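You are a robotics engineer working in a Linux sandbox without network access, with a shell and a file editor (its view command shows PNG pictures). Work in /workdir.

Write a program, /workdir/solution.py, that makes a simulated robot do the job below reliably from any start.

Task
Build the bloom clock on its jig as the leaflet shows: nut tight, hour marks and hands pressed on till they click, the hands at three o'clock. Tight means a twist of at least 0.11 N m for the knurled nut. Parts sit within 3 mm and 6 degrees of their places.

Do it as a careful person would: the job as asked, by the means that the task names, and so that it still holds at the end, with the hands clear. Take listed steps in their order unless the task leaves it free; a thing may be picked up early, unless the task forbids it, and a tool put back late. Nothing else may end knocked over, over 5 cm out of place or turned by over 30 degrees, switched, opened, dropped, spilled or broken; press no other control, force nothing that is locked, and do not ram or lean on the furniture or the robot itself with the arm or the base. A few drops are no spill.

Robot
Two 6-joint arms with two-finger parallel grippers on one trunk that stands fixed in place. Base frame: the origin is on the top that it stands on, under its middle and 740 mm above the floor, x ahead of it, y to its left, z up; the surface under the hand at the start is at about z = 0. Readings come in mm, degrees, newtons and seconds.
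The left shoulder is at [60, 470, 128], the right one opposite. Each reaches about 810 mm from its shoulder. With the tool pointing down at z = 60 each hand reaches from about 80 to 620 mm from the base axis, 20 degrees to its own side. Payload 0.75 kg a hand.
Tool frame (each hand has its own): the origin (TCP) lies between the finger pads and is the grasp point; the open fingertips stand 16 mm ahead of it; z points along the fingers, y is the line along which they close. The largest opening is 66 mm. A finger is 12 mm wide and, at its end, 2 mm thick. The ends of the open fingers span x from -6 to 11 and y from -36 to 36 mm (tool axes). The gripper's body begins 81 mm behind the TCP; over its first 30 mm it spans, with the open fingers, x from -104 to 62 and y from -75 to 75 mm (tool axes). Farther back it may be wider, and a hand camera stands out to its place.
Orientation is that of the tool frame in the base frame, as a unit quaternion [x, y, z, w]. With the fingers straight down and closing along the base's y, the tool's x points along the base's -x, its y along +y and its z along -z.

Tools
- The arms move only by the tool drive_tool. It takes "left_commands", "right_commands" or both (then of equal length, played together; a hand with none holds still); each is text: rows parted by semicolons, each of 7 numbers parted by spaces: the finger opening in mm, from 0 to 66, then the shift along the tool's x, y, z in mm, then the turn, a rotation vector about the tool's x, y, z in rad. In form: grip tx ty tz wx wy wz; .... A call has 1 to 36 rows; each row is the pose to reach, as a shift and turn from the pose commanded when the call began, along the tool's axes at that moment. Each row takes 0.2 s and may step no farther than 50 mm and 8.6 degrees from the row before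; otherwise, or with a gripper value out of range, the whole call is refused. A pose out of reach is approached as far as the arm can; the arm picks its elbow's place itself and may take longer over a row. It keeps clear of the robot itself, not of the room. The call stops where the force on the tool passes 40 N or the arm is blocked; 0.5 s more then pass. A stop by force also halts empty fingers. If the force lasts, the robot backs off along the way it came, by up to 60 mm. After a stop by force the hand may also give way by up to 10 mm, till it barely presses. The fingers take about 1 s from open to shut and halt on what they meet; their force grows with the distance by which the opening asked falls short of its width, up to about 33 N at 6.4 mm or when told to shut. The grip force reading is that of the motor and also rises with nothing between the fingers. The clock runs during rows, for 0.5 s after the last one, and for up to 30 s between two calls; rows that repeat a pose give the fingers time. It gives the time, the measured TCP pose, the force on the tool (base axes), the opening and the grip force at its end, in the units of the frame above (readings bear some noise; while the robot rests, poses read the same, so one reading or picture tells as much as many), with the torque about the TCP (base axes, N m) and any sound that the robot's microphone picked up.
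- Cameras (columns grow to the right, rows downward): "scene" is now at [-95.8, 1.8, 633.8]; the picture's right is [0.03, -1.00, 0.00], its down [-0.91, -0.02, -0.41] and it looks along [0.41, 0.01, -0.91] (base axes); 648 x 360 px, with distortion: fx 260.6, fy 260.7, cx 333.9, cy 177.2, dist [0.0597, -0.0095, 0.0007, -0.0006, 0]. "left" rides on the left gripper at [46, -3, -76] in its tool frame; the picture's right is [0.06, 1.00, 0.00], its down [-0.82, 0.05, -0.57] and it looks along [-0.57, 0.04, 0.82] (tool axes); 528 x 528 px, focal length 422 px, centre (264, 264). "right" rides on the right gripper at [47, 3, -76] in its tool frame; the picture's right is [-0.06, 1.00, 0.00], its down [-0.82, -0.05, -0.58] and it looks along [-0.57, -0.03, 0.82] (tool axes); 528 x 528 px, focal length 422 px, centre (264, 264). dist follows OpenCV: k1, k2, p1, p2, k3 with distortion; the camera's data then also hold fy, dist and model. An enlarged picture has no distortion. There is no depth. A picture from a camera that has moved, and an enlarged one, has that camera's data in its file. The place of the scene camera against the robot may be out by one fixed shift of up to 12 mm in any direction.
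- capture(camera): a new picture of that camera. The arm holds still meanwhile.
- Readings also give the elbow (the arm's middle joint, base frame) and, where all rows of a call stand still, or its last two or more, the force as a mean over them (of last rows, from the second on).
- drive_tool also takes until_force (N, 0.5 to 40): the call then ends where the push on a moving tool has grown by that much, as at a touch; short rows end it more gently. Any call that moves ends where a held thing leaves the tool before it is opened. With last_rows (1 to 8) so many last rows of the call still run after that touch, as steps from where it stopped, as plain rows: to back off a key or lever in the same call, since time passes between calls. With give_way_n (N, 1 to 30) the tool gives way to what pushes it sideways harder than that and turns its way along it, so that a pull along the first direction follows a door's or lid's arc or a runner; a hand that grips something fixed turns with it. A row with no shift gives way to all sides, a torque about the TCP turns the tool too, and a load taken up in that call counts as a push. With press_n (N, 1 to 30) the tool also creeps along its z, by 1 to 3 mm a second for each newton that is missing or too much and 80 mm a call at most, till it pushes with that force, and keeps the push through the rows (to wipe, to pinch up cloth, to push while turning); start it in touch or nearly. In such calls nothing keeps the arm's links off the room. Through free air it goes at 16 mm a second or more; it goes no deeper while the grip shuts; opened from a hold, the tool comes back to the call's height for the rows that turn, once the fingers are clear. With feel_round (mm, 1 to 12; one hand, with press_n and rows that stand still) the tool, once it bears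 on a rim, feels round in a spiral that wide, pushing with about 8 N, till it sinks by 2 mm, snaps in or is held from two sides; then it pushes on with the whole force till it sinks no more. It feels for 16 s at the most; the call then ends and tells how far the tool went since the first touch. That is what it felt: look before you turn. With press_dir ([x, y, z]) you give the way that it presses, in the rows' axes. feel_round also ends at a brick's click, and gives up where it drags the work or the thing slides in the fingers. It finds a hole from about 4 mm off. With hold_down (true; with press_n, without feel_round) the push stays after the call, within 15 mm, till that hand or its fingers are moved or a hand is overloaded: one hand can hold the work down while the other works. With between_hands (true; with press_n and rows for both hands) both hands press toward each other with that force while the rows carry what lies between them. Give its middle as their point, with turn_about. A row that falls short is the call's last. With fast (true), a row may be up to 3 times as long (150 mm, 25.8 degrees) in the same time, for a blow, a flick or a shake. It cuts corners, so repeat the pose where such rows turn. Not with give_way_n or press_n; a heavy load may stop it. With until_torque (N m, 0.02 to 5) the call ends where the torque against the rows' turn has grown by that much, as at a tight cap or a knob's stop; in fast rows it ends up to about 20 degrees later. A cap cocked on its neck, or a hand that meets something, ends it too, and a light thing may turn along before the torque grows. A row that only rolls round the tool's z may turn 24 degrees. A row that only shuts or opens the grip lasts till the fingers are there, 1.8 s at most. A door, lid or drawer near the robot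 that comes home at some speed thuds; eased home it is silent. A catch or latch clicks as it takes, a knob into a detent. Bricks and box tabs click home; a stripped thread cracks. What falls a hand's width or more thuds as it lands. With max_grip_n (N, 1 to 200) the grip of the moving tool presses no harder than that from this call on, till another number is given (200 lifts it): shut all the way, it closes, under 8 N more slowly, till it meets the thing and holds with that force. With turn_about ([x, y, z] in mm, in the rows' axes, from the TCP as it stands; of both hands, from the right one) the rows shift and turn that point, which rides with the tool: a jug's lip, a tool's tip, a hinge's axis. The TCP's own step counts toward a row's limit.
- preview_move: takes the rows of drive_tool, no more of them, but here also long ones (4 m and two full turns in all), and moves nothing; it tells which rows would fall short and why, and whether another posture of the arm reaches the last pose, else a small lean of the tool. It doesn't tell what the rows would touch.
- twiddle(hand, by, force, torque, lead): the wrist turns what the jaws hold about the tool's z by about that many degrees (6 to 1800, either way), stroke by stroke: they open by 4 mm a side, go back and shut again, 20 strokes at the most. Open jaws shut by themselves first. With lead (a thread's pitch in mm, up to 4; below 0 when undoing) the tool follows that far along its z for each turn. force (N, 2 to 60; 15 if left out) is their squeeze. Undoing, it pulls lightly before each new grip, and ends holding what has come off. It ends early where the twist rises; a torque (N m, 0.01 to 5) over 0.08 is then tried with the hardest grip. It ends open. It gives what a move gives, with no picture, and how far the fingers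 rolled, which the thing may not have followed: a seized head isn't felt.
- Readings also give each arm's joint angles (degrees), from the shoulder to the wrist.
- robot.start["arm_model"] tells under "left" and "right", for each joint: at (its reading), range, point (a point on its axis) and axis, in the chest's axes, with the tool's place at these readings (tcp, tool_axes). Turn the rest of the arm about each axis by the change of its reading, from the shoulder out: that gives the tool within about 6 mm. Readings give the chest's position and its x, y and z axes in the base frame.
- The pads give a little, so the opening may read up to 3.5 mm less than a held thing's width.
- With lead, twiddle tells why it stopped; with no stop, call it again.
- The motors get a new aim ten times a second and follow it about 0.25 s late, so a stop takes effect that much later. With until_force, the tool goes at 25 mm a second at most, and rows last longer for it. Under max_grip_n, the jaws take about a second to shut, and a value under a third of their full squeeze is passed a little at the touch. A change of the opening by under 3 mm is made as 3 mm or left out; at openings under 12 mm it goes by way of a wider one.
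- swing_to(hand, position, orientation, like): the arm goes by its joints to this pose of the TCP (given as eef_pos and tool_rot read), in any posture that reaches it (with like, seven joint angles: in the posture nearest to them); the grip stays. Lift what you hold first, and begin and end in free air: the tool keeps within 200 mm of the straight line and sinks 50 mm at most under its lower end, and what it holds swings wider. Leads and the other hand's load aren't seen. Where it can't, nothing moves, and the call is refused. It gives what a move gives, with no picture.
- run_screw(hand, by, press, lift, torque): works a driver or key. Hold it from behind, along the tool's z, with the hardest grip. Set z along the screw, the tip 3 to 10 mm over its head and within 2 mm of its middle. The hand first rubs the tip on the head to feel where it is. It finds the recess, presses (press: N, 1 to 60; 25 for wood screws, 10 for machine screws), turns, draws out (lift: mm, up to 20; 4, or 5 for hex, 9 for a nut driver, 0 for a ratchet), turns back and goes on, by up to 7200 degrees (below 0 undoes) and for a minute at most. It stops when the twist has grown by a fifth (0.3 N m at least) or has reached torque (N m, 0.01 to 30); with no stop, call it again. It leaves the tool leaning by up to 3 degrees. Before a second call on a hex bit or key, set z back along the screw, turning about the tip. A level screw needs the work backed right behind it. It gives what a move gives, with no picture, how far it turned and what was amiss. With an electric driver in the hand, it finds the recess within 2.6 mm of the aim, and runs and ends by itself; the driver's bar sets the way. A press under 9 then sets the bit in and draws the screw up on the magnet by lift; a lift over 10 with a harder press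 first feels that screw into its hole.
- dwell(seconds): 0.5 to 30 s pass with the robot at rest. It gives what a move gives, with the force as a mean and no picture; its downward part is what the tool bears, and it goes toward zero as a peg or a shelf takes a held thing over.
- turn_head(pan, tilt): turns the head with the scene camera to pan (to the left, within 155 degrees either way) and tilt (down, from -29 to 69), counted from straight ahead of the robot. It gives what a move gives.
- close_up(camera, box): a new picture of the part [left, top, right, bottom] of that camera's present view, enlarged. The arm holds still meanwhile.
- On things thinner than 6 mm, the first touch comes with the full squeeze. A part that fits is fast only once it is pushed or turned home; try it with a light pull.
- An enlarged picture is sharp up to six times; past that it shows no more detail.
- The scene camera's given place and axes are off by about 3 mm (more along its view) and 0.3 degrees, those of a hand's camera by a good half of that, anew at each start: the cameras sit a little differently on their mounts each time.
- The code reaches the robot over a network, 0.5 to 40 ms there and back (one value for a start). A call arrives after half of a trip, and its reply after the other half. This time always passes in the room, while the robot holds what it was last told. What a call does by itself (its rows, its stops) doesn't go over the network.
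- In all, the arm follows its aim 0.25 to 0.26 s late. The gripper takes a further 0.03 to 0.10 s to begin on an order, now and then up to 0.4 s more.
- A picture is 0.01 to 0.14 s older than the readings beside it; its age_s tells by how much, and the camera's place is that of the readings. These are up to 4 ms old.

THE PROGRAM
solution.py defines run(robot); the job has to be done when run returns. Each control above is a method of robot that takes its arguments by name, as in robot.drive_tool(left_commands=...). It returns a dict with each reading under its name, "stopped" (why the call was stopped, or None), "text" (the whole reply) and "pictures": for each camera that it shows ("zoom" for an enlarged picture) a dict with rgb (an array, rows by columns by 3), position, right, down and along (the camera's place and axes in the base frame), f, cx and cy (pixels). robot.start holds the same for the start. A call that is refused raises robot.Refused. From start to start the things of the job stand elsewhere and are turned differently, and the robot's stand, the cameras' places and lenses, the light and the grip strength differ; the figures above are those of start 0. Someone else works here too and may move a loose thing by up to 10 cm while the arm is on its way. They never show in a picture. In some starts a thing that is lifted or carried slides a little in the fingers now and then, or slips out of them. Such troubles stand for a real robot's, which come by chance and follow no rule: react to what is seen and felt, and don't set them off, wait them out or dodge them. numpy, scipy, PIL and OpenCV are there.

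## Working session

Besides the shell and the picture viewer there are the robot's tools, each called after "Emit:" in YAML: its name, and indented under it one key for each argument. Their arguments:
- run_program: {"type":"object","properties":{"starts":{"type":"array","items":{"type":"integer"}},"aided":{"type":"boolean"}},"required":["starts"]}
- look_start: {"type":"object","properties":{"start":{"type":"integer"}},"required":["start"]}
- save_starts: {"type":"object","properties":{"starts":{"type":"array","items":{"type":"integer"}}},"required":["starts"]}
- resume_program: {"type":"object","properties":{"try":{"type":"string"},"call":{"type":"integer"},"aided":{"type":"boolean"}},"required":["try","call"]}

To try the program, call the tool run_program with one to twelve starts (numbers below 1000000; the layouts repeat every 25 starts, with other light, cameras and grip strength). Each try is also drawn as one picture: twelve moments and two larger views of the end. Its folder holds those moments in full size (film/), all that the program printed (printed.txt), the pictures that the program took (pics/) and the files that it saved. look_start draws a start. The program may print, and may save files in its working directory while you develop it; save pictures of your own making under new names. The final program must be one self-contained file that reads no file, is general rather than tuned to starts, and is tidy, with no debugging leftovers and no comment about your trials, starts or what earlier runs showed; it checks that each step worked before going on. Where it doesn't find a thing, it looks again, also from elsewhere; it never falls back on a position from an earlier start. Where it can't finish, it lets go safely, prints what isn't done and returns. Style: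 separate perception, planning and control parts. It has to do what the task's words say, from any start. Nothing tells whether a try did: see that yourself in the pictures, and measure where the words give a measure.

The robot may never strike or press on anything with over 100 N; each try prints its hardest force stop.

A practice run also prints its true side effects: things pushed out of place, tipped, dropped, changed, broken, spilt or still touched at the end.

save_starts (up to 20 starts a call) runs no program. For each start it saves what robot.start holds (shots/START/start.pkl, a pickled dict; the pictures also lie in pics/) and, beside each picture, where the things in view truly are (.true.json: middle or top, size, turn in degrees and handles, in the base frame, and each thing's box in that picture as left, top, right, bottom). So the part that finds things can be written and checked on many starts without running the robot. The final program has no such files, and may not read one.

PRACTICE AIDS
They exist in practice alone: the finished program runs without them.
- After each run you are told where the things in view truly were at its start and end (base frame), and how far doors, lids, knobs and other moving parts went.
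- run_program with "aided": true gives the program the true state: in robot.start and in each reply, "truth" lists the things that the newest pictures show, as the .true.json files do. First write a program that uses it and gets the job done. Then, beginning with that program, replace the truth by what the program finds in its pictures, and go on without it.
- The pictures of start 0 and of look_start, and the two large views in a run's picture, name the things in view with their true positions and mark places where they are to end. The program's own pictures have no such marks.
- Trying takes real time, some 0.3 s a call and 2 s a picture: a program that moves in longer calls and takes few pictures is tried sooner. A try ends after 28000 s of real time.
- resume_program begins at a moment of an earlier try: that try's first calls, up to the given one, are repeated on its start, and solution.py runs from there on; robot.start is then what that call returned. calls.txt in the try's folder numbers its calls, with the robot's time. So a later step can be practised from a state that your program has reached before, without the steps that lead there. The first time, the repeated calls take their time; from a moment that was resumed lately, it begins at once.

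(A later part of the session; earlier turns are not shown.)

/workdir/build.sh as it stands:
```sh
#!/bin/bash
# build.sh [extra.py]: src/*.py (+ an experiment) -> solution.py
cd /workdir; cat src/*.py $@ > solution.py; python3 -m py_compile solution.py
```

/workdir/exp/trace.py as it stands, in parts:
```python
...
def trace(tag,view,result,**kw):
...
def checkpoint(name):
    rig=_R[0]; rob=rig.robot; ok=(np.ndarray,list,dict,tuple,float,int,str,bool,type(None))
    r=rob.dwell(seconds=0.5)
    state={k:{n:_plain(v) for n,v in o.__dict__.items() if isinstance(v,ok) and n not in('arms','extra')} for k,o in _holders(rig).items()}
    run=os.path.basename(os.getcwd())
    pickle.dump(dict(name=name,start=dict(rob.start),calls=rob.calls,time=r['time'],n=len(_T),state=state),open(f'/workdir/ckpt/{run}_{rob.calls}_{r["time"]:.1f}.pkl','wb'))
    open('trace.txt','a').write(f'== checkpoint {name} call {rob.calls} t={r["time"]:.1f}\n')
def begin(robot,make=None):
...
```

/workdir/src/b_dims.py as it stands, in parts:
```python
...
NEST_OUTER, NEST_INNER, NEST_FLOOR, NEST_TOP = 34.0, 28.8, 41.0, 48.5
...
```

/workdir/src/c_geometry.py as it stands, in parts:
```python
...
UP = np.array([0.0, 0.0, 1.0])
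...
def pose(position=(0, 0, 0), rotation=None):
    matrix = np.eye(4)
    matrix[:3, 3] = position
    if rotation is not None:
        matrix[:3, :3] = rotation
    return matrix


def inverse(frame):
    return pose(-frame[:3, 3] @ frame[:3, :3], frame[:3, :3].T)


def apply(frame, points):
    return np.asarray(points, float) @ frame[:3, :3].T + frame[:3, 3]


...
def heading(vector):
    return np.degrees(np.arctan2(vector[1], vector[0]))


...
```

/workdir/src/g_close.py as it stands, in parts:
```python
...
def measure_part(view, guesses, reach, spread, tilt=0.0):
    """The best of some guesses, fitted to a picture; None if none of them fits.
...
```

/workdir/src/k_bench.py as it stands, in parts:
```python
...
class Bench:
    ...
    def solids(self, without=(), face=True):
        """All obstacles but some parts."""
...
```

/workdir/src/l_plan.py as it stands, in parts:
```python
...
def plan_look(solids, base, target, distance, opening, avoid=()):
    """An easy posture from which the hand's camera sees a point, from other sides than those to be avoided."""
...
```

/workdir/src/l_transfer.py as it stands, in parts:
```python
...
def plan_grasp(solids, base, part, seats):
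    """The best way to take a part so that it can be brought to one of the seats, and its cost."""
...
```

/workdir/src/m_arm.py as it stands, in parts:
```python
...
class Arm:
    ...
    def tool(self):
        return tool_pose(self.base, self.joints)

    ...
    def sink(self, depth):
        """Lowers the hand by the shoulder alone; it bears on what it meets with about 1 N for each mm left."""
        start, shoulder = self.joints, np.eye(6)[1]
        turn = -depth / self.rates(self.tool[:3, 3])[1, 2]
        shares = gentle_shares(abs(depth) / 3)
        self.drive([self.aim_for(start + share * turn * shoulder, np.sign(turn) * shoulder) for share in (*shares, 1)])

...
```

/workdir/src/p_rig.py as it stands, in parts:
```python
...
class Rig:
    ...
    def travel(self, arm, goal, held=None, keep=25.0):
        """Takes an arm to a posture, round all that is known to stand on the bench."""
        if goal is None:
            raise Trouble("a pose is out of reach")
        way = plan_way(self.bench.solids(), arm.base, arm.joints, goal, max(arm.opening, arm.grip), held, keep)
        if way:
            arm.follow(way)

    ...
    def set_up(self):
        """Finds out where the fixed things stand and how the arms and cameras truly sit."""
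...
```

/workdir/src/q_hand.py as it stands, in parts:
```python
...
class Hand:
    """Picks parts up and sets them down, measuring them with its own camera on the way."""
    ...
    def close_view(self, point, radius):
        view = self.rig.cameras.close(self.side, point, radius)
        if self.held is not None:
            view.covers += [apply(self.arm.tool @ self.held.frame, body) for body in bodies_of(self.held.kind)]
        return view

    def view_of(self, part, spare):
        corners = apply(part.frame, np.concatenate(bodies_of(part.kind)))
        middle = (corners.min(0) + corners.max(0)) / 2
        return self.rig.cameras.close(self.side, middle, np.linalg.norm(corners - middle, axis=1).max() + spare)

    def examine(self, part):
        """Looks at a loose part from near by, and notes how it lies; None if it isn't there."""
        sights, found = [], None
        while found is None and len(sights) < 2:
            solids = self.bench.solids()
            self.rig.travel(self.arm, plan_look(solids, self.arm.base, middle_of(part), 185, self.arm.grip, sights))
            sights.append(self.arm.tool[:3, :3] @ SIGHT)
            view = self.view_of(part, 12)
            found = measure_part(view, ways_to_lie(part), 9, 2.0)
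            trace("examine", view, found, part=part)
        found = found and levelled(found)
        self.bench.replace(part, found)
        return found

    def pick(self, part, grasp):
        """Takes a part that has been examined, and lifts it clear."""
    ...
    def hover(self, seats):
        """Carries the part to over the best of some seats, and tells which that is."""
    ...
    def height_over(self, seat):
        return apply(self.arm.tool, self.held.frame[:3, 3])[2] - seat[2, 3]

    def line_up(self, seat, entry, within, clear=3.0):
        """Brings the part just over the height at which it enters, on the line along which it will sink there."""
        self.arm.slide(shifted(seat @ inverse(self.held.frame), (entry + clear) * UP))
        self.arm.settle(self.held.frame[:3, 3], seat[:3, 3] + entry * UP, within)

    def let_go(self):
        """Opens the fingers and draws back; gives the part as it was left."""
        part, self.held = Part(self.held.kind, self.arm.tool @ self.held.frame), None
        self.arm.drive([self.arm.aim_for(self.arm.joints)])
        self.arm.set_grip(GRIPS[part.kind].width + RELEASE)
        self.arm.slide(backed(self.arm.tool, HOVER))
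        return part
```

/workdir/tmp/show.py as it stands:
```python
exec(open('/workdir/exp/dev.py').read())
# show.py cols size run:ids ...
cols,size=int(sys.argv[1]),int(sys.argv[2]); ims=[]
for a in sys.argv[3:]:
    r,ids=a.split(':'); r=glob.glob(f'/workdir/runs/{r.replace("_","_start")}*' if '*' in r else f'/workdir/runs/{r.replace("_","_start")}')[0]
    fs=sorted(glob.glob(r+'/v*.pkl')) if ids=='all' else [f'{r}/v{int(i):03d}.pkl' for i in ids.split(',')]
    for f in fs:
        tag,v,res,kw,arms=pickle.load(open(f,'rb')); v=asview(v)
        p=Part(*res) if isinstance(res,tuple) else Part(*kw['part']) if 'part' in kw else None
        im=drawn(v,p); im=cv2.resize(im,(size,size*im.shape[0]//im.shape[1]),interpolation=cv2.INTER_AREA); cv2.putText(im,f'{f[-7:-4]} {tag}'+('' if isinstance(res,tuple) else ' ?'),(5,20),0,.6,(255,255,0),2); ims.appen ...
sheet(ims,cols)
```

View /workdir/start0/pics/000_scene.png

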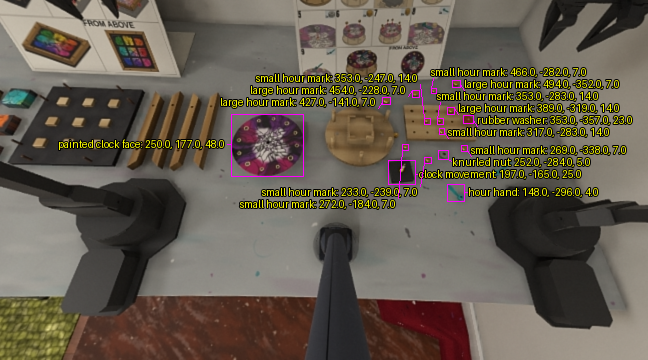

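```bash
cd /workdir; cat > exp/e11.py <<'EOF'
def run(robot):
    import traceback
    try: job(robot)
    except Exception: open('trace.txt','a').write(traceback.format_exc()); print('EXC')
def job(robot):
    rig,stage=begin(robot)
    if not stage: rig.set_up(); checkpoint("setup")
    B=rig.bench; cal=rig.calibration
    trace('cal',None,None,l=cal.offsets['left'],r=cal.offsets['right'],bl=cal.errors[2],br=cal.errors[3],er=cal.errors[5],jig=B.jig[:3,3],jy=heading(B.jig[:3,0]))
    H=Hand(rig,'right'); a=H.arm
    for k in range(2):
        rig.travel(a,plan_look(B.solids(),a.base,B.jig[:3,3]+52*UP,(300,200)[k],66))
        trace('jig',H.close_view(B.jig[:3,3]+30*UP,110),B.jig)
    part=H.examine([p for p in B.loose if p.kind=='movement'][0])
    seats=[(0,B.jig@pose(NEST_FLOOR*UP))]
    t=time.process_time(); cost,grasp=plan_grasp(B.solids([part]),a.base,part,seats); trace('plan',None,None,cost=cost,secs=time.process_time()-t)
    H.pick(part,grasp); seat=H.hover(seats)
    trace('jig',H.close_view(B.jig[:3,3]+30*UP,110),B.jig)
    checkpoint('hover')
    H.line_up(seat,7.5,0.3); a.sink(H.height_over(seat)+2); trace('sunk',None,None,h=H.height_over(seat),off=apply(inverse(seat)@a.tool@H.held.frame,[0,0,0]))
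    open('trace.txt','a').write(a.reply['text']+'\n')
    p=H.let_go(); v=H.view_of(p,6); trace('left',v,measure_part(v,[p],4,2),part=p)
EOF
sed -i 's/found = measure_part(view, ways_to_lie(part), 9, 2.0)/found = measure_part(view, ways_to_lie(part), 14 if part.kind == "movement" else 10, 2.0)/' src/q_hand.py
rm -f ckpt/*; ./build.sh exp/trace.py exp/e11.py
```

```text
(no output)
```

Emit:
run_program:
  starts: [0,4,7]

```text
start 0: the program ran to its end; ended at 157 s after 117 calls; force stops 0; side effects: none; picture: runs/020_start0/film.png
truly, at the start (base frame, mm): clock movement middle [197.0, -165.0, 25.0], turned 7.0 degrees; rubber washer middle [353.0, -357.0, 23.0], turned -90.0 degrees; painted clock face middle [250.0, 177.0, 48.0], turned -124.0 degrees; knurled nut middle [252.0, -284.0, 5.0], turned -14.0 degrees; large hour mark middle [427.0, -141.0, 7.0], turned -92.0 degrees; small hour mark middle [233.0, -239.0, 7.0], turned -153.0 degrees; large hour mark middle [454.0, -228.0, 7.0], turned -1.0 degrees; small hour mark middle [317.0, -283.0, 14.0], turned -90.0 degrees; small hour mark middle [269.0, -338.0, 7.0], turned -66.0 degrees; large hour mark middle [494.0, -352.0, 7.0], turned 22.0 degrees; small hour mark middle [272.0, -184.0, 7.0], turned 124.0 degrees; small hour mark middle [353.0, -247.0, 14.0], turned -90.0 degrees; large hour mark middle [389.0, -319.0, 14.0], turned -90.0 degrees; small hour mark middle [353.0, -283.0, 14.0], turned -90.0 degrees; small hour mark middle [466.0, -282.0, 7.0], turned -144.0 degrees; hour hand middle [148.0, -296.0, 4.0], turned 35.0 degrees
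truly, at the end (base frame, mm): clock movement middle [307.0, -60.0, 65.0], turned 0.0 degrees; rubber washer middle [353.0, -357.0, 23.0], turned -90.0 degrees; painted clock face middle [250.0, 177.0, 48.0], turned -124.0 degrees; knurled nut middle [252.0, -284.0, 5.0], turned -14.0 degrees; large hour mark middle [427.0, -141.0, 7.0], turned -92.0 degrees; small hour mark middle [233.0, -239.0, 7.0], turned -153.0 degrees; large hour mark middle [454.0, -228.0, 7.0], turned -1.0 degrees; large hour mark middle [494.0, -352.0, 7.0], turned 22.0 degrees; small hour mark middle [272.0, -184.0, 7.0], turned 124.0 degrees; small hour mark middle [353.0, -247.0, 14.0], turned -90.0 degrees; large hour mark middle [389.0, -319.0, 14.0], turned -90.0 degrees; hour hand middle [148.0, -296.0, 4.0], turned 35.0 degrees; minute hand middle [218.0, -434.0, 4.0], turned -146.0 degrees; pin holder middle [353.0, -283.0, 13.0], turned -90.0 degrees; leaflet middle [601.0, -87.0, 133.0], turned -87.0 degrees; oak frame strip middle [312.0, 359.0, 11.0], turned 180.0 degrees

start 4: the program ran to its end; ended at 123 s after 87 calls; force stops 0; side effects: none; picture: runs/020_start4/film.png
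truly, at the start (base frame, mm): clock movement middle [434.0, -3.0, 25.0], turned -58.0 degrees; rubber washer middle [392.0, -377.0, 23.0], turned -99.0 degrees; painted clock face middle [362.0, 171.0, 48.0], turned -94.0 degrees; knurled nut middle [188.0, -179.0, 5.0], turned -18.0 degrees; large hour mark middle [417.0, -175.0, 7.0], turned -107.0 degrees; small hour mark middle [233.0, -129.0, 7.0], turned -157.0 degrees; small hour mark middle [313.0, -171.0, 6.0], turned 9.0 degrees; large hour mark middle [444.0, -274.0, 14.0], turned -99.0 degrees; small hour mark middle [273.0, -236.0, 7.0], turned 1.0 degrees; small hour mark middle [362.0, -334.0, 14.0], turned -99.0 degrees; large hour mark middle [438.0, -309.0, 14.0], turned -99.0 degrees; small hour mark middle [186.0, -116.0, 7.0], turned 118.0 degrees; small hour mark middle [408.0, -268.0, 14.0], turned -99.0 degrees; large hour mark middle [433.0, -345.0, 14.0], turned -99.0 degrees; small hour mark middle [301.0, -294.0, 7.0], turned -27.0 degrees; small hour mark middle [185.0, -218.0, 7.0], turned 64.0 degrees
truly, at the end (base frame, mm): clock movement middle [458.0, 54.0, 25.0], turned -57.0 degrees; rubber washer middle [392.0, -377.0, 23.0], turned -99.0 degrees; painted clock face middle [362.0, 171.0, 48.0], turned -94.0 degrees; knurled nut middle [188.0, -179.0, 5.0], turned -18.0 degrees; large hour mark middle [417.0, -175.0, 7.0], turned -107.0 degrees; small hour mark middle [233.0, -129.0, 7.0], turned -157.0 degrees; small hour mark middle [313.0, -171.0, 6.0], turned 9.0 degrees; large hour mark middle [444.0, -274.0, 14.0], turned -99.0 degrees; small hour mark middle [273.0, -236.0, 7.0], turned 1.0 degrees; small hour mark middle [362.0, -334.0, 14.0], turned -99.0 degrees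; large hour mark middle [438.0, -309.0, 14.0], turned -99.0 degrees; small hour mark middle [186.0, -116.0, 7.0], turned 118.0 degrees; small hour mark middle [408.0, -268.0, 14.0], turned -99.0 degrees; large hour mark middle [433.0, -345.0, 14.0], turned -99.0 degrees; small hour mark middle [301.0, -294.0, 7.0], turned -27.0 degrees; small hour mark middle [185.0, -218.0, 7.0], turned 64.0 degrees
EXC

start 7: the program ran to its end; ended at 149 s after 102 calls; force stops 0; side effects: none; picture: runs/020_start7/film.png
truly, at the start (base frame, mm): clock movement middle [488.0, -173.0, 25.0], turned -78.0 degrees; rubber washer middle [403.0, -407.0, 23.0], turned -90.0 degrees; painted clock face middle [346.0, 81.0, 48.0], turned -92.0 degrees; knurled nut middle [175.0, -279.0, 5.0], turned -37.0 degrees; large hour mark middle [506.0, -285.0, 7.0], turned -97.0 degrees; small hour mark middle [367.0, -261.0, 14.0], turned -90.0 degrees; small hour mark middle [296.0, -239.0, 7.0], turned 34.0 degrees; large hour mark middle [272.0, -196.0, 7.0], turned 148.0 degrees; small hour mark middle [318.0, -275.0, 7.0], turned -171.0 degrees; small hour mark middle [200.0, -427.0, 7.0], turned -81.0 degrees; large hour mark middle [468.0, -319.0, 8.0], turned 40.0 degrees; small hour mark middle [336.0, -213.0, 7.0], turned 109.0 degrees; small hour mark middle [403.0, -297.0, 14.0], turned -90.0 degrees; large hour mark middle [496.0, -359.0, 7.0], turned -16.0 degrees; small hour mark middle [251.0, -283.0, 7.0], turned 45.0 degrees; small hour mark middle [403.0, -369.0, 14.0], turned -90.0 degrees
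truly, at the end (base frame, mm): clock movement middle [358.0, -110.0, 65.0], turned -90.0 degrees; rubber washer middle [403.0, -407.0, 23.0], turned -90.0 degrees; painted clock face middle [346.0, 81.0, 48.0], turned -92.0 degrees; knurled nut middle [175.0, -279.0, 5.0], turned -37.0 degrees; large hour mark middle [506.0, -285.0, 7.0], turned -97.0 degrees; small hour mark middle [367.0, -261.0, 14.0], turned -90.0 degrees; small hour mark middle [296.0, -239.0, 7.0], turned 34.0 degrees; large hour mark middle [272.0, -196.0, 7.0], turned 148.0 degrees; small hour mark middle [318.0, -275.0, 7.0], turned -171.0 degrees; small hour mark middle [200.0, -427.0, 7.0], turned -81.0 degrees; large hour mark middle [468.0, -319.0, 8.0], turned 40.0 degrees; small hour mark middle [336.0, -213.0, 7.0], turned 109.0 degrees; large hour mark middle [496.0, -359.0, 7.0], turned -16.0 degrees; small hour mark middle [251.0, -283.0, 7.0], turned 45.0 degrees; small hour mark middle [403.0, -369.0, 14.0], turned -90.0 degrees; hour hand middle [79.0, -330.0, 4.0], turned 116.0 degrees
```

```bash
cd /workdir; for s in 0 4 7; do echo "--- $s"; cat runs/020_start$s/trace.txt; done; tail -22 runs/020_start0/drive.txt
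```

```text
--- 0
== checkpoint setup call 77 t=108.8
  0 t=106 cal l=[ 1.19 -0.3   0.88 -2.36  0.72 -4.55] r=[ 0.15 -0.22 -0.93  2.17 -1.41 -0.94] bl=[ 2.74  3.69  0.73 -0.25 -0.15  0.  ] br=[-2.82 -3.82 -0.96  0.04  0.46  0.  ] er=[ 0.18  0.01 -0.82 -0.1   0.07  0.01] jig=[309.19 -56.95   0.  ] jy=0.55
  1 t=112 jig
  2 t=114 jig
  3 t=116 examine movement [ 200.45 -162.68   -0.66] tilt 0.0 ([(0.87, 'mo', 0), (0.87, 'mo', 0), (0.87, 'mo', 0), (0.87, 'mo', 0)], 0.94) d=[-0.95  1.9  -0.66] [0.   0.   2.43]
  4 t=116 plan cost=0.0 secs=0.06
  5 t=119 hover movement [ 199.66 -163.53   -0.6 ] tilt 0.0 ([(0.79, 'mo', 0)], 0.97) d=[-0.79 -0.85  0.07] [0.   0.   0.08]
  6 t=139 settle ok=0.0 secs=17.9 miss=[-0.39 -0.4  -0.78]
  7 t=140 gripped opening=6.2 off=[-0.7  -0.13 -0.89]
  8 t=142 held movement [ 199.05 -164.01   26.16] tilt 0.5 ([(0.87, 'mo', 0)], 0.85) d=[ 0.09 -0.13 -0.18] [-0.29  0.17 -0.06]
  9 t=146 held movement [318.21 -41.03  63.5 ] tilt 1.6 ([(0.79, 'mo', 2)], 0.69) d=[0.09 1.07 0.33] [ 1.62 -0.21 -0.03]
 10 t=146 jig
== checkpoint hover call 109 t=147.3
 11 t=152 settle ok=1.0 secs=2.3 miss=[-0.27 -0.32 -1.02]
 12 t=153 sunk h=-0.35 off=[-0.27  0.08 -0.35]
time: 153.4
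left_eef_pos: [306.7, 376.8, 303.0]
left_tool_rot: [0.043, 0.999, 0.016, 0.017]
left_wrist_force: [0.7, 0.3, 0.5]
left_ft_torque: [-0.03, 0.01, -0.05]
left_opening: 65.9
left_grasp_force: 0.0
left_joint angles: [22.5, -17.3, 0.0, 93.8, -2.5, 102.3, 17.1]
left_elbow: [29.9, 481.9, 431.9]
right_eef_pos: [317.0, -62.0, 74.0]
right_tool_rot: [-0.5, 0.865, -0.043, -0.021]
right_wrist_force: [1.6, 0.0, 4.5]
right_ft_torque: [-0.26, 0.22, 0.0]
right_opening: 6.2
right_grasp_force: 33.0
right_joint angles: [59.1, 31.7, 0.0, 73.6, -3.2, 79.2, -0.3]
right_elbow: [166.9, -291.0, 352.0]
right joints allow a turn about the tool's z of: [170.0, -170.0]
chest position: [0.0, 0.1, 127.9]
chest axes: [[1.0, 0.0, 0.0], [0.0, 1.0, 0.0], [0.0, 0.0, 1.0]]
head pan, tilt: [-17.0, 56.1]
 13 t=157 left movement [308.23 -57.53  39.99] tilt 0.7 ([(0.66, 'mo', 1)], 0.88) d=[-0.69 -0.66 -0.66] [0.   0.   0.18]
--- 4
== checkpoint setup call 79 t=112.6
  0 t=110 cal l=[-1.42 -0.61 -0.24  2.99 -2.62 -1.91] r=[-1.48 -0.42 -0.22  3.79  1.81  1.37] bl=[-4.09  1.28 -1.15  0.11  0.62 -0.  ] br=[ 4.12 -1.46 -0.44  0.29  0.46 -0.  ] er=[-0.04 -1.08  1.1   0.2  -0.04 -0.01] jig=[310.13 -59.03   0.  ] jy=-0.34
  1 t=116 jig
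  2 t=118 jig
  3 t=120 examine movement [437.12  -2.92  -0.98] tilt 0.0 ([(0.89, 'mo', 0), (0.88, 'mo', 0), (0.88, 'mo', 0), (0.88, 'mo', 0)], 0.93) d=[-2.97  0.21 -0.98] [0.   0.   1.75]
  4 t=120 plan cost=2.8 secs=0.34
  5 t=123 hover NONE movement [437.12  -2.92  -0.98] ([], 0.06)
Traceback (most recent call last):
  File "solution.py", line 1856, in run
    try: job(robot)
         ~~~^^^^^^^
  File "solution.py", line 1870, in job
    H.pick(part,grasp); seat=H.hover(seats)
    ~~~~~~^^^^^^^^^^^^
  File "solution.py", line 1734, in pick
    raise Trouble(f"the {part.kind} is no longer where it was")
<run_path>.Trouble: the movement is no longer where it was
--- 7
== checkpoint setup call 75 t=116.2
  0 t=114 cal l=[-1.11 -0.25  0.27  2.99 -0.32  2.05] r=[ 0.3  -0.17 -0.12 -1.33  0.57 -0.22] bl=[ 0.76 -1.8  -0.05  0.23  0.08 -0.  ] br=[-0.36  1.04 -0.04 -0.15  0.17  0.  ] er=[-0.9   1.11 -1.57  0.07 -0.02  0.01] jig=[ 357.11 -110.51    0.  ] jy=-0.19
  1 t=119 jig
  2 t=121 jig
  3 t=123 examine movement [ 488.5  -172.5    -1.51] tilt 0.0 ([(0.7, 'mo', 0), (0.7, 'mo', 0), (0.7, 'mo', 0), (0.7, 'mo', 0)], 0.66) d=[ 9.62  2.35 -1.51] [0.   0.   1.38]
  4 t=123 plan cost=0.38 secs=0.15
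  5 t=126 hover movement [ 487.67 -173.12   -0.92] tilt 0.0 ([(0.81, 'mo', 0)], 0.93) d=[-0.84 -0.62  0.6 ] [ 0.    0.   -0.06]
  6 t=132 settle ok=1.0 secs=4.5 miss=[-0.08  0.01 -0.62]
  7 t=133 gripped opening=6.2 off=[-0.34  0.08 -0.67]
  8 t=136 held movement [ 487.35 -174.01   24.54] tilt 0.7 ([(0.76, 'mo', 1)], 0.78) d=[-0.1  -0.19  0.43] [-0.21  0.39  0.08]
  9 t=139 held movement [ 374.79 -102.69   62.71] tilt 0.2 ([(0.89, 'mo', 0)], 0.85) d=[-0.03  0.01 -0.01] [-0.02  0.02 -0.02]
 10 t=139 jig
== checkpoint hover call 95 t=140.3
 11 t=143 settle ok=1.0 secs=1.1 miss=[-0.08 -0.19 -0.65]
 12 t=145 sunk h=-0.5 off=[-0.46 -0.58 -0.5 ]
time: 145.3
left_eef_pos: [297.1, 372.3, 302.2]
left_tool_rot: [-0.023, 0.999, -0.024, -0.009]
left_wrist_force: [1.2, -0.6, 0.2]
left_ft_torque: [-0.01, -0.02, -0.01]
left_opening: 66.0
left_grasp_force: 0.0
left_joint angles: [20.1, -17.9, 0.0, 94.4, 3.0, 103.4, 23.3]
left_elbow: [26.1, 482.0, 432.1]
right_eef_pos: [358.0, -109.0, 77.8]
right_tool_rot: [-0.246, 0.966, 0.026, 0.073]
right_wrist_force: [-3.3, -2.7, 3.1]
right_ft_torque: [-0.21, 0.11, -0.01]
right_opening: 6.2
right_grasp_force: 33.6
right_joint angles: [51.6, 20.5, 0.0, 91.6, -3.1, 59.6, 24.4]
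right_elbow: [160.0, -343.9, 388.0]
right joints allow a turn about the tool's z of: [150.0, -200.0]
chest position: [-0.0, -0.1, 128.0]
chest axes: [[1.0, 0.0, 0.0], [0.0, 1.0, 0.0], [0.0, 0.0, 1.0]]
head pan, tilt: [-17.0, 56.1]
 13 t=149 left movement [ 357.07 -111.08   38.51] tilt 1.2 ([(0.65, 'mo', 1)], 0.81) d=[ 0.43  0.02 -1.99] [-0.   -0.   -1.07]
126.7 r n=3 [ 201.41 -159.88   35.87] q=[ 65.5   8.7 117.7  -0.5  53.7  -1.9] F=[-0.8 -0.1 -1.7] op=19.5 gf=0.1  
127.8 r n=3 [ 201.61 -159.88   35.97] q=[ 65.4   8.7 117.6  -0.5  53.7  -2. ] F=[ 0.3  0.5 -0.7] op=19.5 gf=0.2  
128.9 r n=3 [ 201.52 -160.08   35.97] q=[ 65.4   8.7 117.7  -0.5  53.7  -2. ] F=[ 0.2  1.1 -2.9] op=19.5 gf=0.0  
130.0 r n=3 [ 201.52 -160.18   36.07] q=[ 65.4   8.6 117.7  -0.5  53.7  -2. ] F=[ 0.7  1.4 -2.3] op=19.5 gf=0.0  
131.2 r n=3 [ 201.51 -160.08   36.17] q=[ 65.4   8.6 117.7  -0.5  53.7  -2. ] F=[-1.4 -1.5 -0.5] op=19.5 gf=0.0  
132.3 r n=3 [ 201.41 -159.98   36.18] q=[ 65.4   8.6 117.7  -0.5  53.7  -1.9] F=[-1.3 -4.1 -1.6] op=19.5 gf=0.1  
133.4 r n=3 [ 201.51 -159.98   36.18] q=[ 65.4   8.6 117.6  -0.5  53.7  -2. ] F=[-0.4  0.4  0.1] op=19.5 gf=0.0  
134.5 r n=3 [ 201.72 -160.08   36.17] q=[ 65.4   8.6 117.7  -0.5  53.7  -2. ] F=[-2.7 -2.2 -0.4] op=19.5 gf=0.0  
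135.7 r n=3 [ 201.61 -159.88   36.07] q=[ 65.4   8.7 117.6  -0.5  53.7  -2. ] F=[-1.5 -3.3 -1.6] op=19.5 gf=0.1  
136.8 r n=3 [ 201.51 -159.98   36.18] q=[ 65.4   8.6 117.6  -0.5  53.7  -2. ] F=[ 0.3 -0.2 -2.6] op=19.5 gf=0.0  
137.9 r n=3 [ 201.52 -159.98   36.17] q=[ 65.4   8.7 117.6  -0.4  53.8  -2. ] F=[-1.8 -3.5 -3.6] op=19.5 gf=0.1  
139.0 r n=3 [ 201.41 -159.88   36.17] q=[ 65.4   8.7 117.6  -0.4  53.9  -2. ] F=[-2.1 -3.1 -2.4] op=19.5 gf=0.1  
140.2 r n=2 [ 201.4  -159.68   36.27] q=[ 65.4   8.7 117.5  -0.4  53.9  -2. ] F=[-1.5 -4.2 -0.4] op=6.2 gf=32.1  
142.3 r n=8 [ 200.8  -160.15   63.09] q=[ 65.5   5.8 115.4  -0.3  59.1  -2. ] F=[ 0.5  0.8 -2.9] op=6.2 gf=33.3  
146.2 r n=16 [320.1  -38.71 100.13] q=[59.  32.5 66.4 -0.4 80.9 -1.8] F=[ -6.  -10.3  -4.7] op=6.2 gf=32.9  
149.2 r n=7 [311.6  -53.94  86.25] q=[59.2 30.4 72.7 -1.2 78.2 -1.2] F=[6.2 9.3 0.4] op=6.2 gf=32.8  
150.3 r n=3 [311.49 -53.14  85.98] q=[59.3 30.4 72.6 -1.1 78.  -1.2] F=[ 1.2  1.8 -1. ] op=6.2 gf=32.5  
151.5 r n=3 [311.39 -53.34  86.08] q=[59.3 30.4 72.7 -1.1 78.  -1.2] F=[ 0.3 -1.2 -0.9] op=6.2 gf=32.7  
153.4 r n=7 [311.18 -53.15  77.15] q=[59.2 31.5 72.6 -1.  77.9 -1.2] F=[1.6 0.  4.5] op=6.2 gf=33.0  
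154.1 r n=1 [311.08 -53.04  76.95] q=[59.3 31.5 72.6 -1.  77.8 -1.2] F=[ 0.3 -0.7 -2.1] op=6.2 gf=33.0  
155.2 r n=2 [311.08 -53.05  77.15] q=[59.3 31.5 72.6 -1.  77.9 -1.2] F=[-0.1 -3.1 -3.2] op=16.2 gf=0.0  
157.4 r n=8 [310.97 -52.02 103.83] q=[59.3 30.5 69.  -0.9 82.5 -1.4] F=[5.  9.1 1.3] op=16.2 gf=0.1  
```

```bash
cd /workdir; python3 tmp/show.py 3 520 020_0:2,10,13 020_7:2,10,13
```

```text
(no output)
```

View /workdir/tmp/a.png

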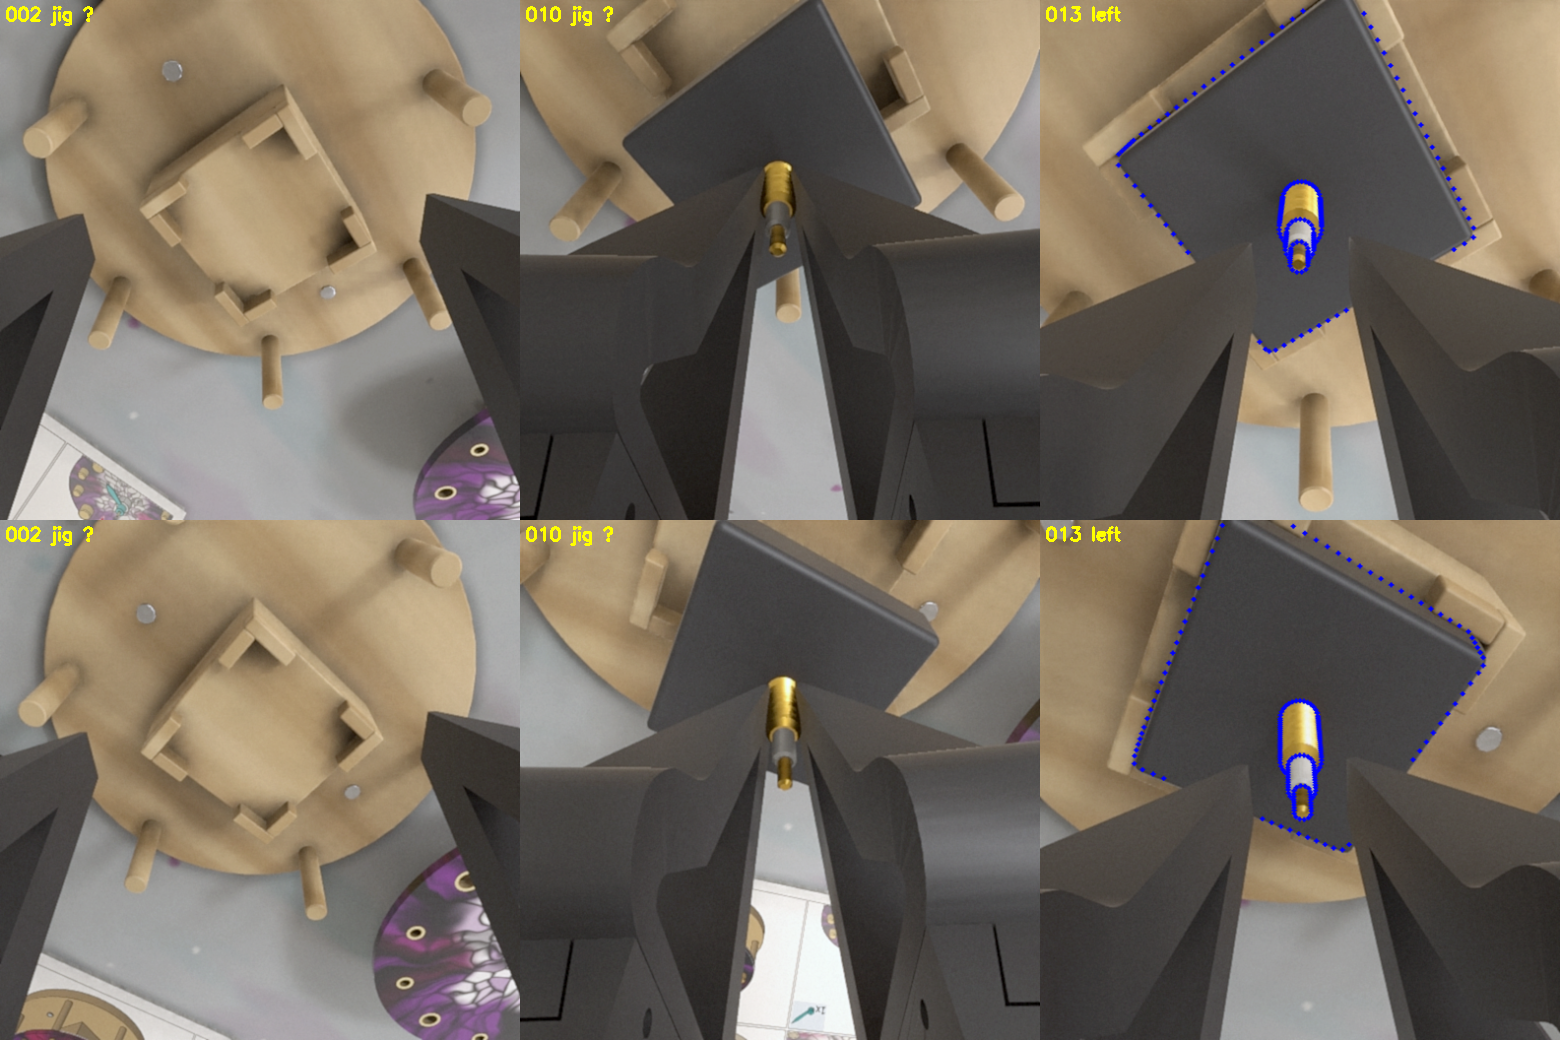

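```bash
cd /workdir; ls -t tmp/*.py | head -8; cat $(ls -t tmp/*.py | grep -i jig | head -1)
```

```text
tmp/t.py
tmp/show.py
tmp/t2.py
tmp/sv.py
```

```bash
cd /workdir; cat tmp/t.py
```

```text
exec(open('/workdir/exp/dev.py').read())
V=[];F=[]
for r in ('019_start0','019_start4'):
    for i in (1,2):
        tag,v,res,kw,arms=pickle.load(open(f'runs/{r}/v{i:03d}.pkl','rb')); V.append(asview(v)); F.append(res)
def rough(v,fr): return [(woodness(v),silhouette_edges(v,fr,turned_body([(97,0),(97,12)]),5))]+[(-woodness(v),circle_edges(4,13.5,20)+[[s*[1,1,0],0*s]]) for s in JIG_SCREWS]
F=[fit_outline([v],rough,search_outline(v,rough,f,8,1)[0],(3,3,3,0,0,2),(3,2,1))[0] for v,f in zip(V,F)]
names='R top sR sy sz pc pR pz no nf nt ni bl'.split()
x0=[97,12,4,62.4,13.5,84,4.5,58.5,34,41,48.5,28.8,14]
def model(x,k,v):
    fr=F[k]@nudge(x[13+6*k:19+6*k]); R,top,sR,sy,sz,pc,pR,pz,no,nf,nt,ni,bl=x[:13]
    eye=apply(inverse(F[k]),v.eye); c=circle_edges(R,top,90); far=(circle(1,0,90)@unit(eye*[1,1,0]))<.1
    out=[(v.rgb,fr,c[far])]+[(v.rgb,fr,circle_edges(sR,sz,20)+[[[0,s*sy,0],[0,0,0]]]) for s in (1,-1)]
    out+=[(v.rgb,fr,circle_edges(pR,pz,16)+[[p,[0,0,0]]]) for p in circle(pc,0,6)]
    for a in range(0,360,90):
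        f=fr@pose(rotation=rot_z(a))
        out+=[(v.rgb,f,np.r_[seg([no,-bl,nf],[no,bl,nf],8),seg([no,bl,nt],[no,no,nt],6),seg([no,-bl,nt],[no,-no,nt],6),seg([ni,bl,nt],[ni,ni,nt],5),seg([ni,-bl,nt],[ni,-ni,nt],5),seg([ni,bl,nt],[no,bl,nt],2),seg([ni,-bl,nt],[no,-bl,nt],2)])]
    return out
show=[]
x,m=fit_dims(V,model,np.r_[x0,np.zeros(24)],(2.5,1.5,1,.7),prior=np.r_[np.r_[2,.01,np.ones(11)*2],np.tile([2,2,.3,.1,.1,1],4)],show=show)
print(dict(zip(names,x[:13].round(2).tolist())),m); print(x[13:].reshape(4,6))
for k in range(4): f=F[k]@nudge(x[13+6*k:19+6*k]); print(f[:3,3],heading(f[:3,0]))
sheet([cv2.resize(s,None,fx=1.7,fy=1.7) for s in (show[1],show[2])],2)
```

```bash
cd /workdir; sed -e "s/('019_start0','019_start4')/('020_start0','020_start4','020_start7')/; s/np.zeros(24)/np.zeros(36)/; s/\[2,2,.3,.1,.1,1\],4/[2,2,.05,.1,.1,1],6/; s/reshape(4,6)/reshape(6,6)/; s/range(4): f=F/range(6): f=F/; s/(3,3,3,0,0,2)/(3,3,0,0,0,2)/; s/search_outline(v,rough,f,8,1)\[0\]/f/; s/np.r_\[2,.01,/np.r_[2,1,/" tmp/t.py > tmp/jig.py; python3 tmp/jig.py
```

```text
{'R': 94.76, 'top': 11.67, 'sR': 3.67, 'sy': 62.12, 'sz': 12.97, 'pc': 84.08, 'pR': 4.6, 'pz': 58.73, 'no': 33.84, 'nf': 39.6, 'nt': 48.55, 'ni': 28.76, 'bl': 14.2} 0.08348154687598745
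[[ 0.2   0.03  0.25 -0.08 -0.16 -0.03]
 [ 0.22  0.19 -0.01 -0.18  0.03 -0.04]
 [ 0.15  0.36  0.   -0.16 -0.02 -0.1 ]
 [ 0.35  0.22  0.01 -0.09 -0.07 -0.05]
 [ 0.25  0.18 -0.01 -0.13 -0.05  0.  ]
 [ 0.51  1.93 -0.22 -0.11  0.07  0.28]]
[309.57 -56.39   0.25] 0.5554946670447186
[308.94 -56.79  -0.01] 0.6023407961768966
[309.88 -58.71   0.  ] -0.4463612177702182
[310.03 -58.63   0.01] -0.3797454979077036
[ 356.67 -110.37   -0.01] -0.07805080145465722
[ 356.63 -110.47   -0.22] -0.15208351536885856
```

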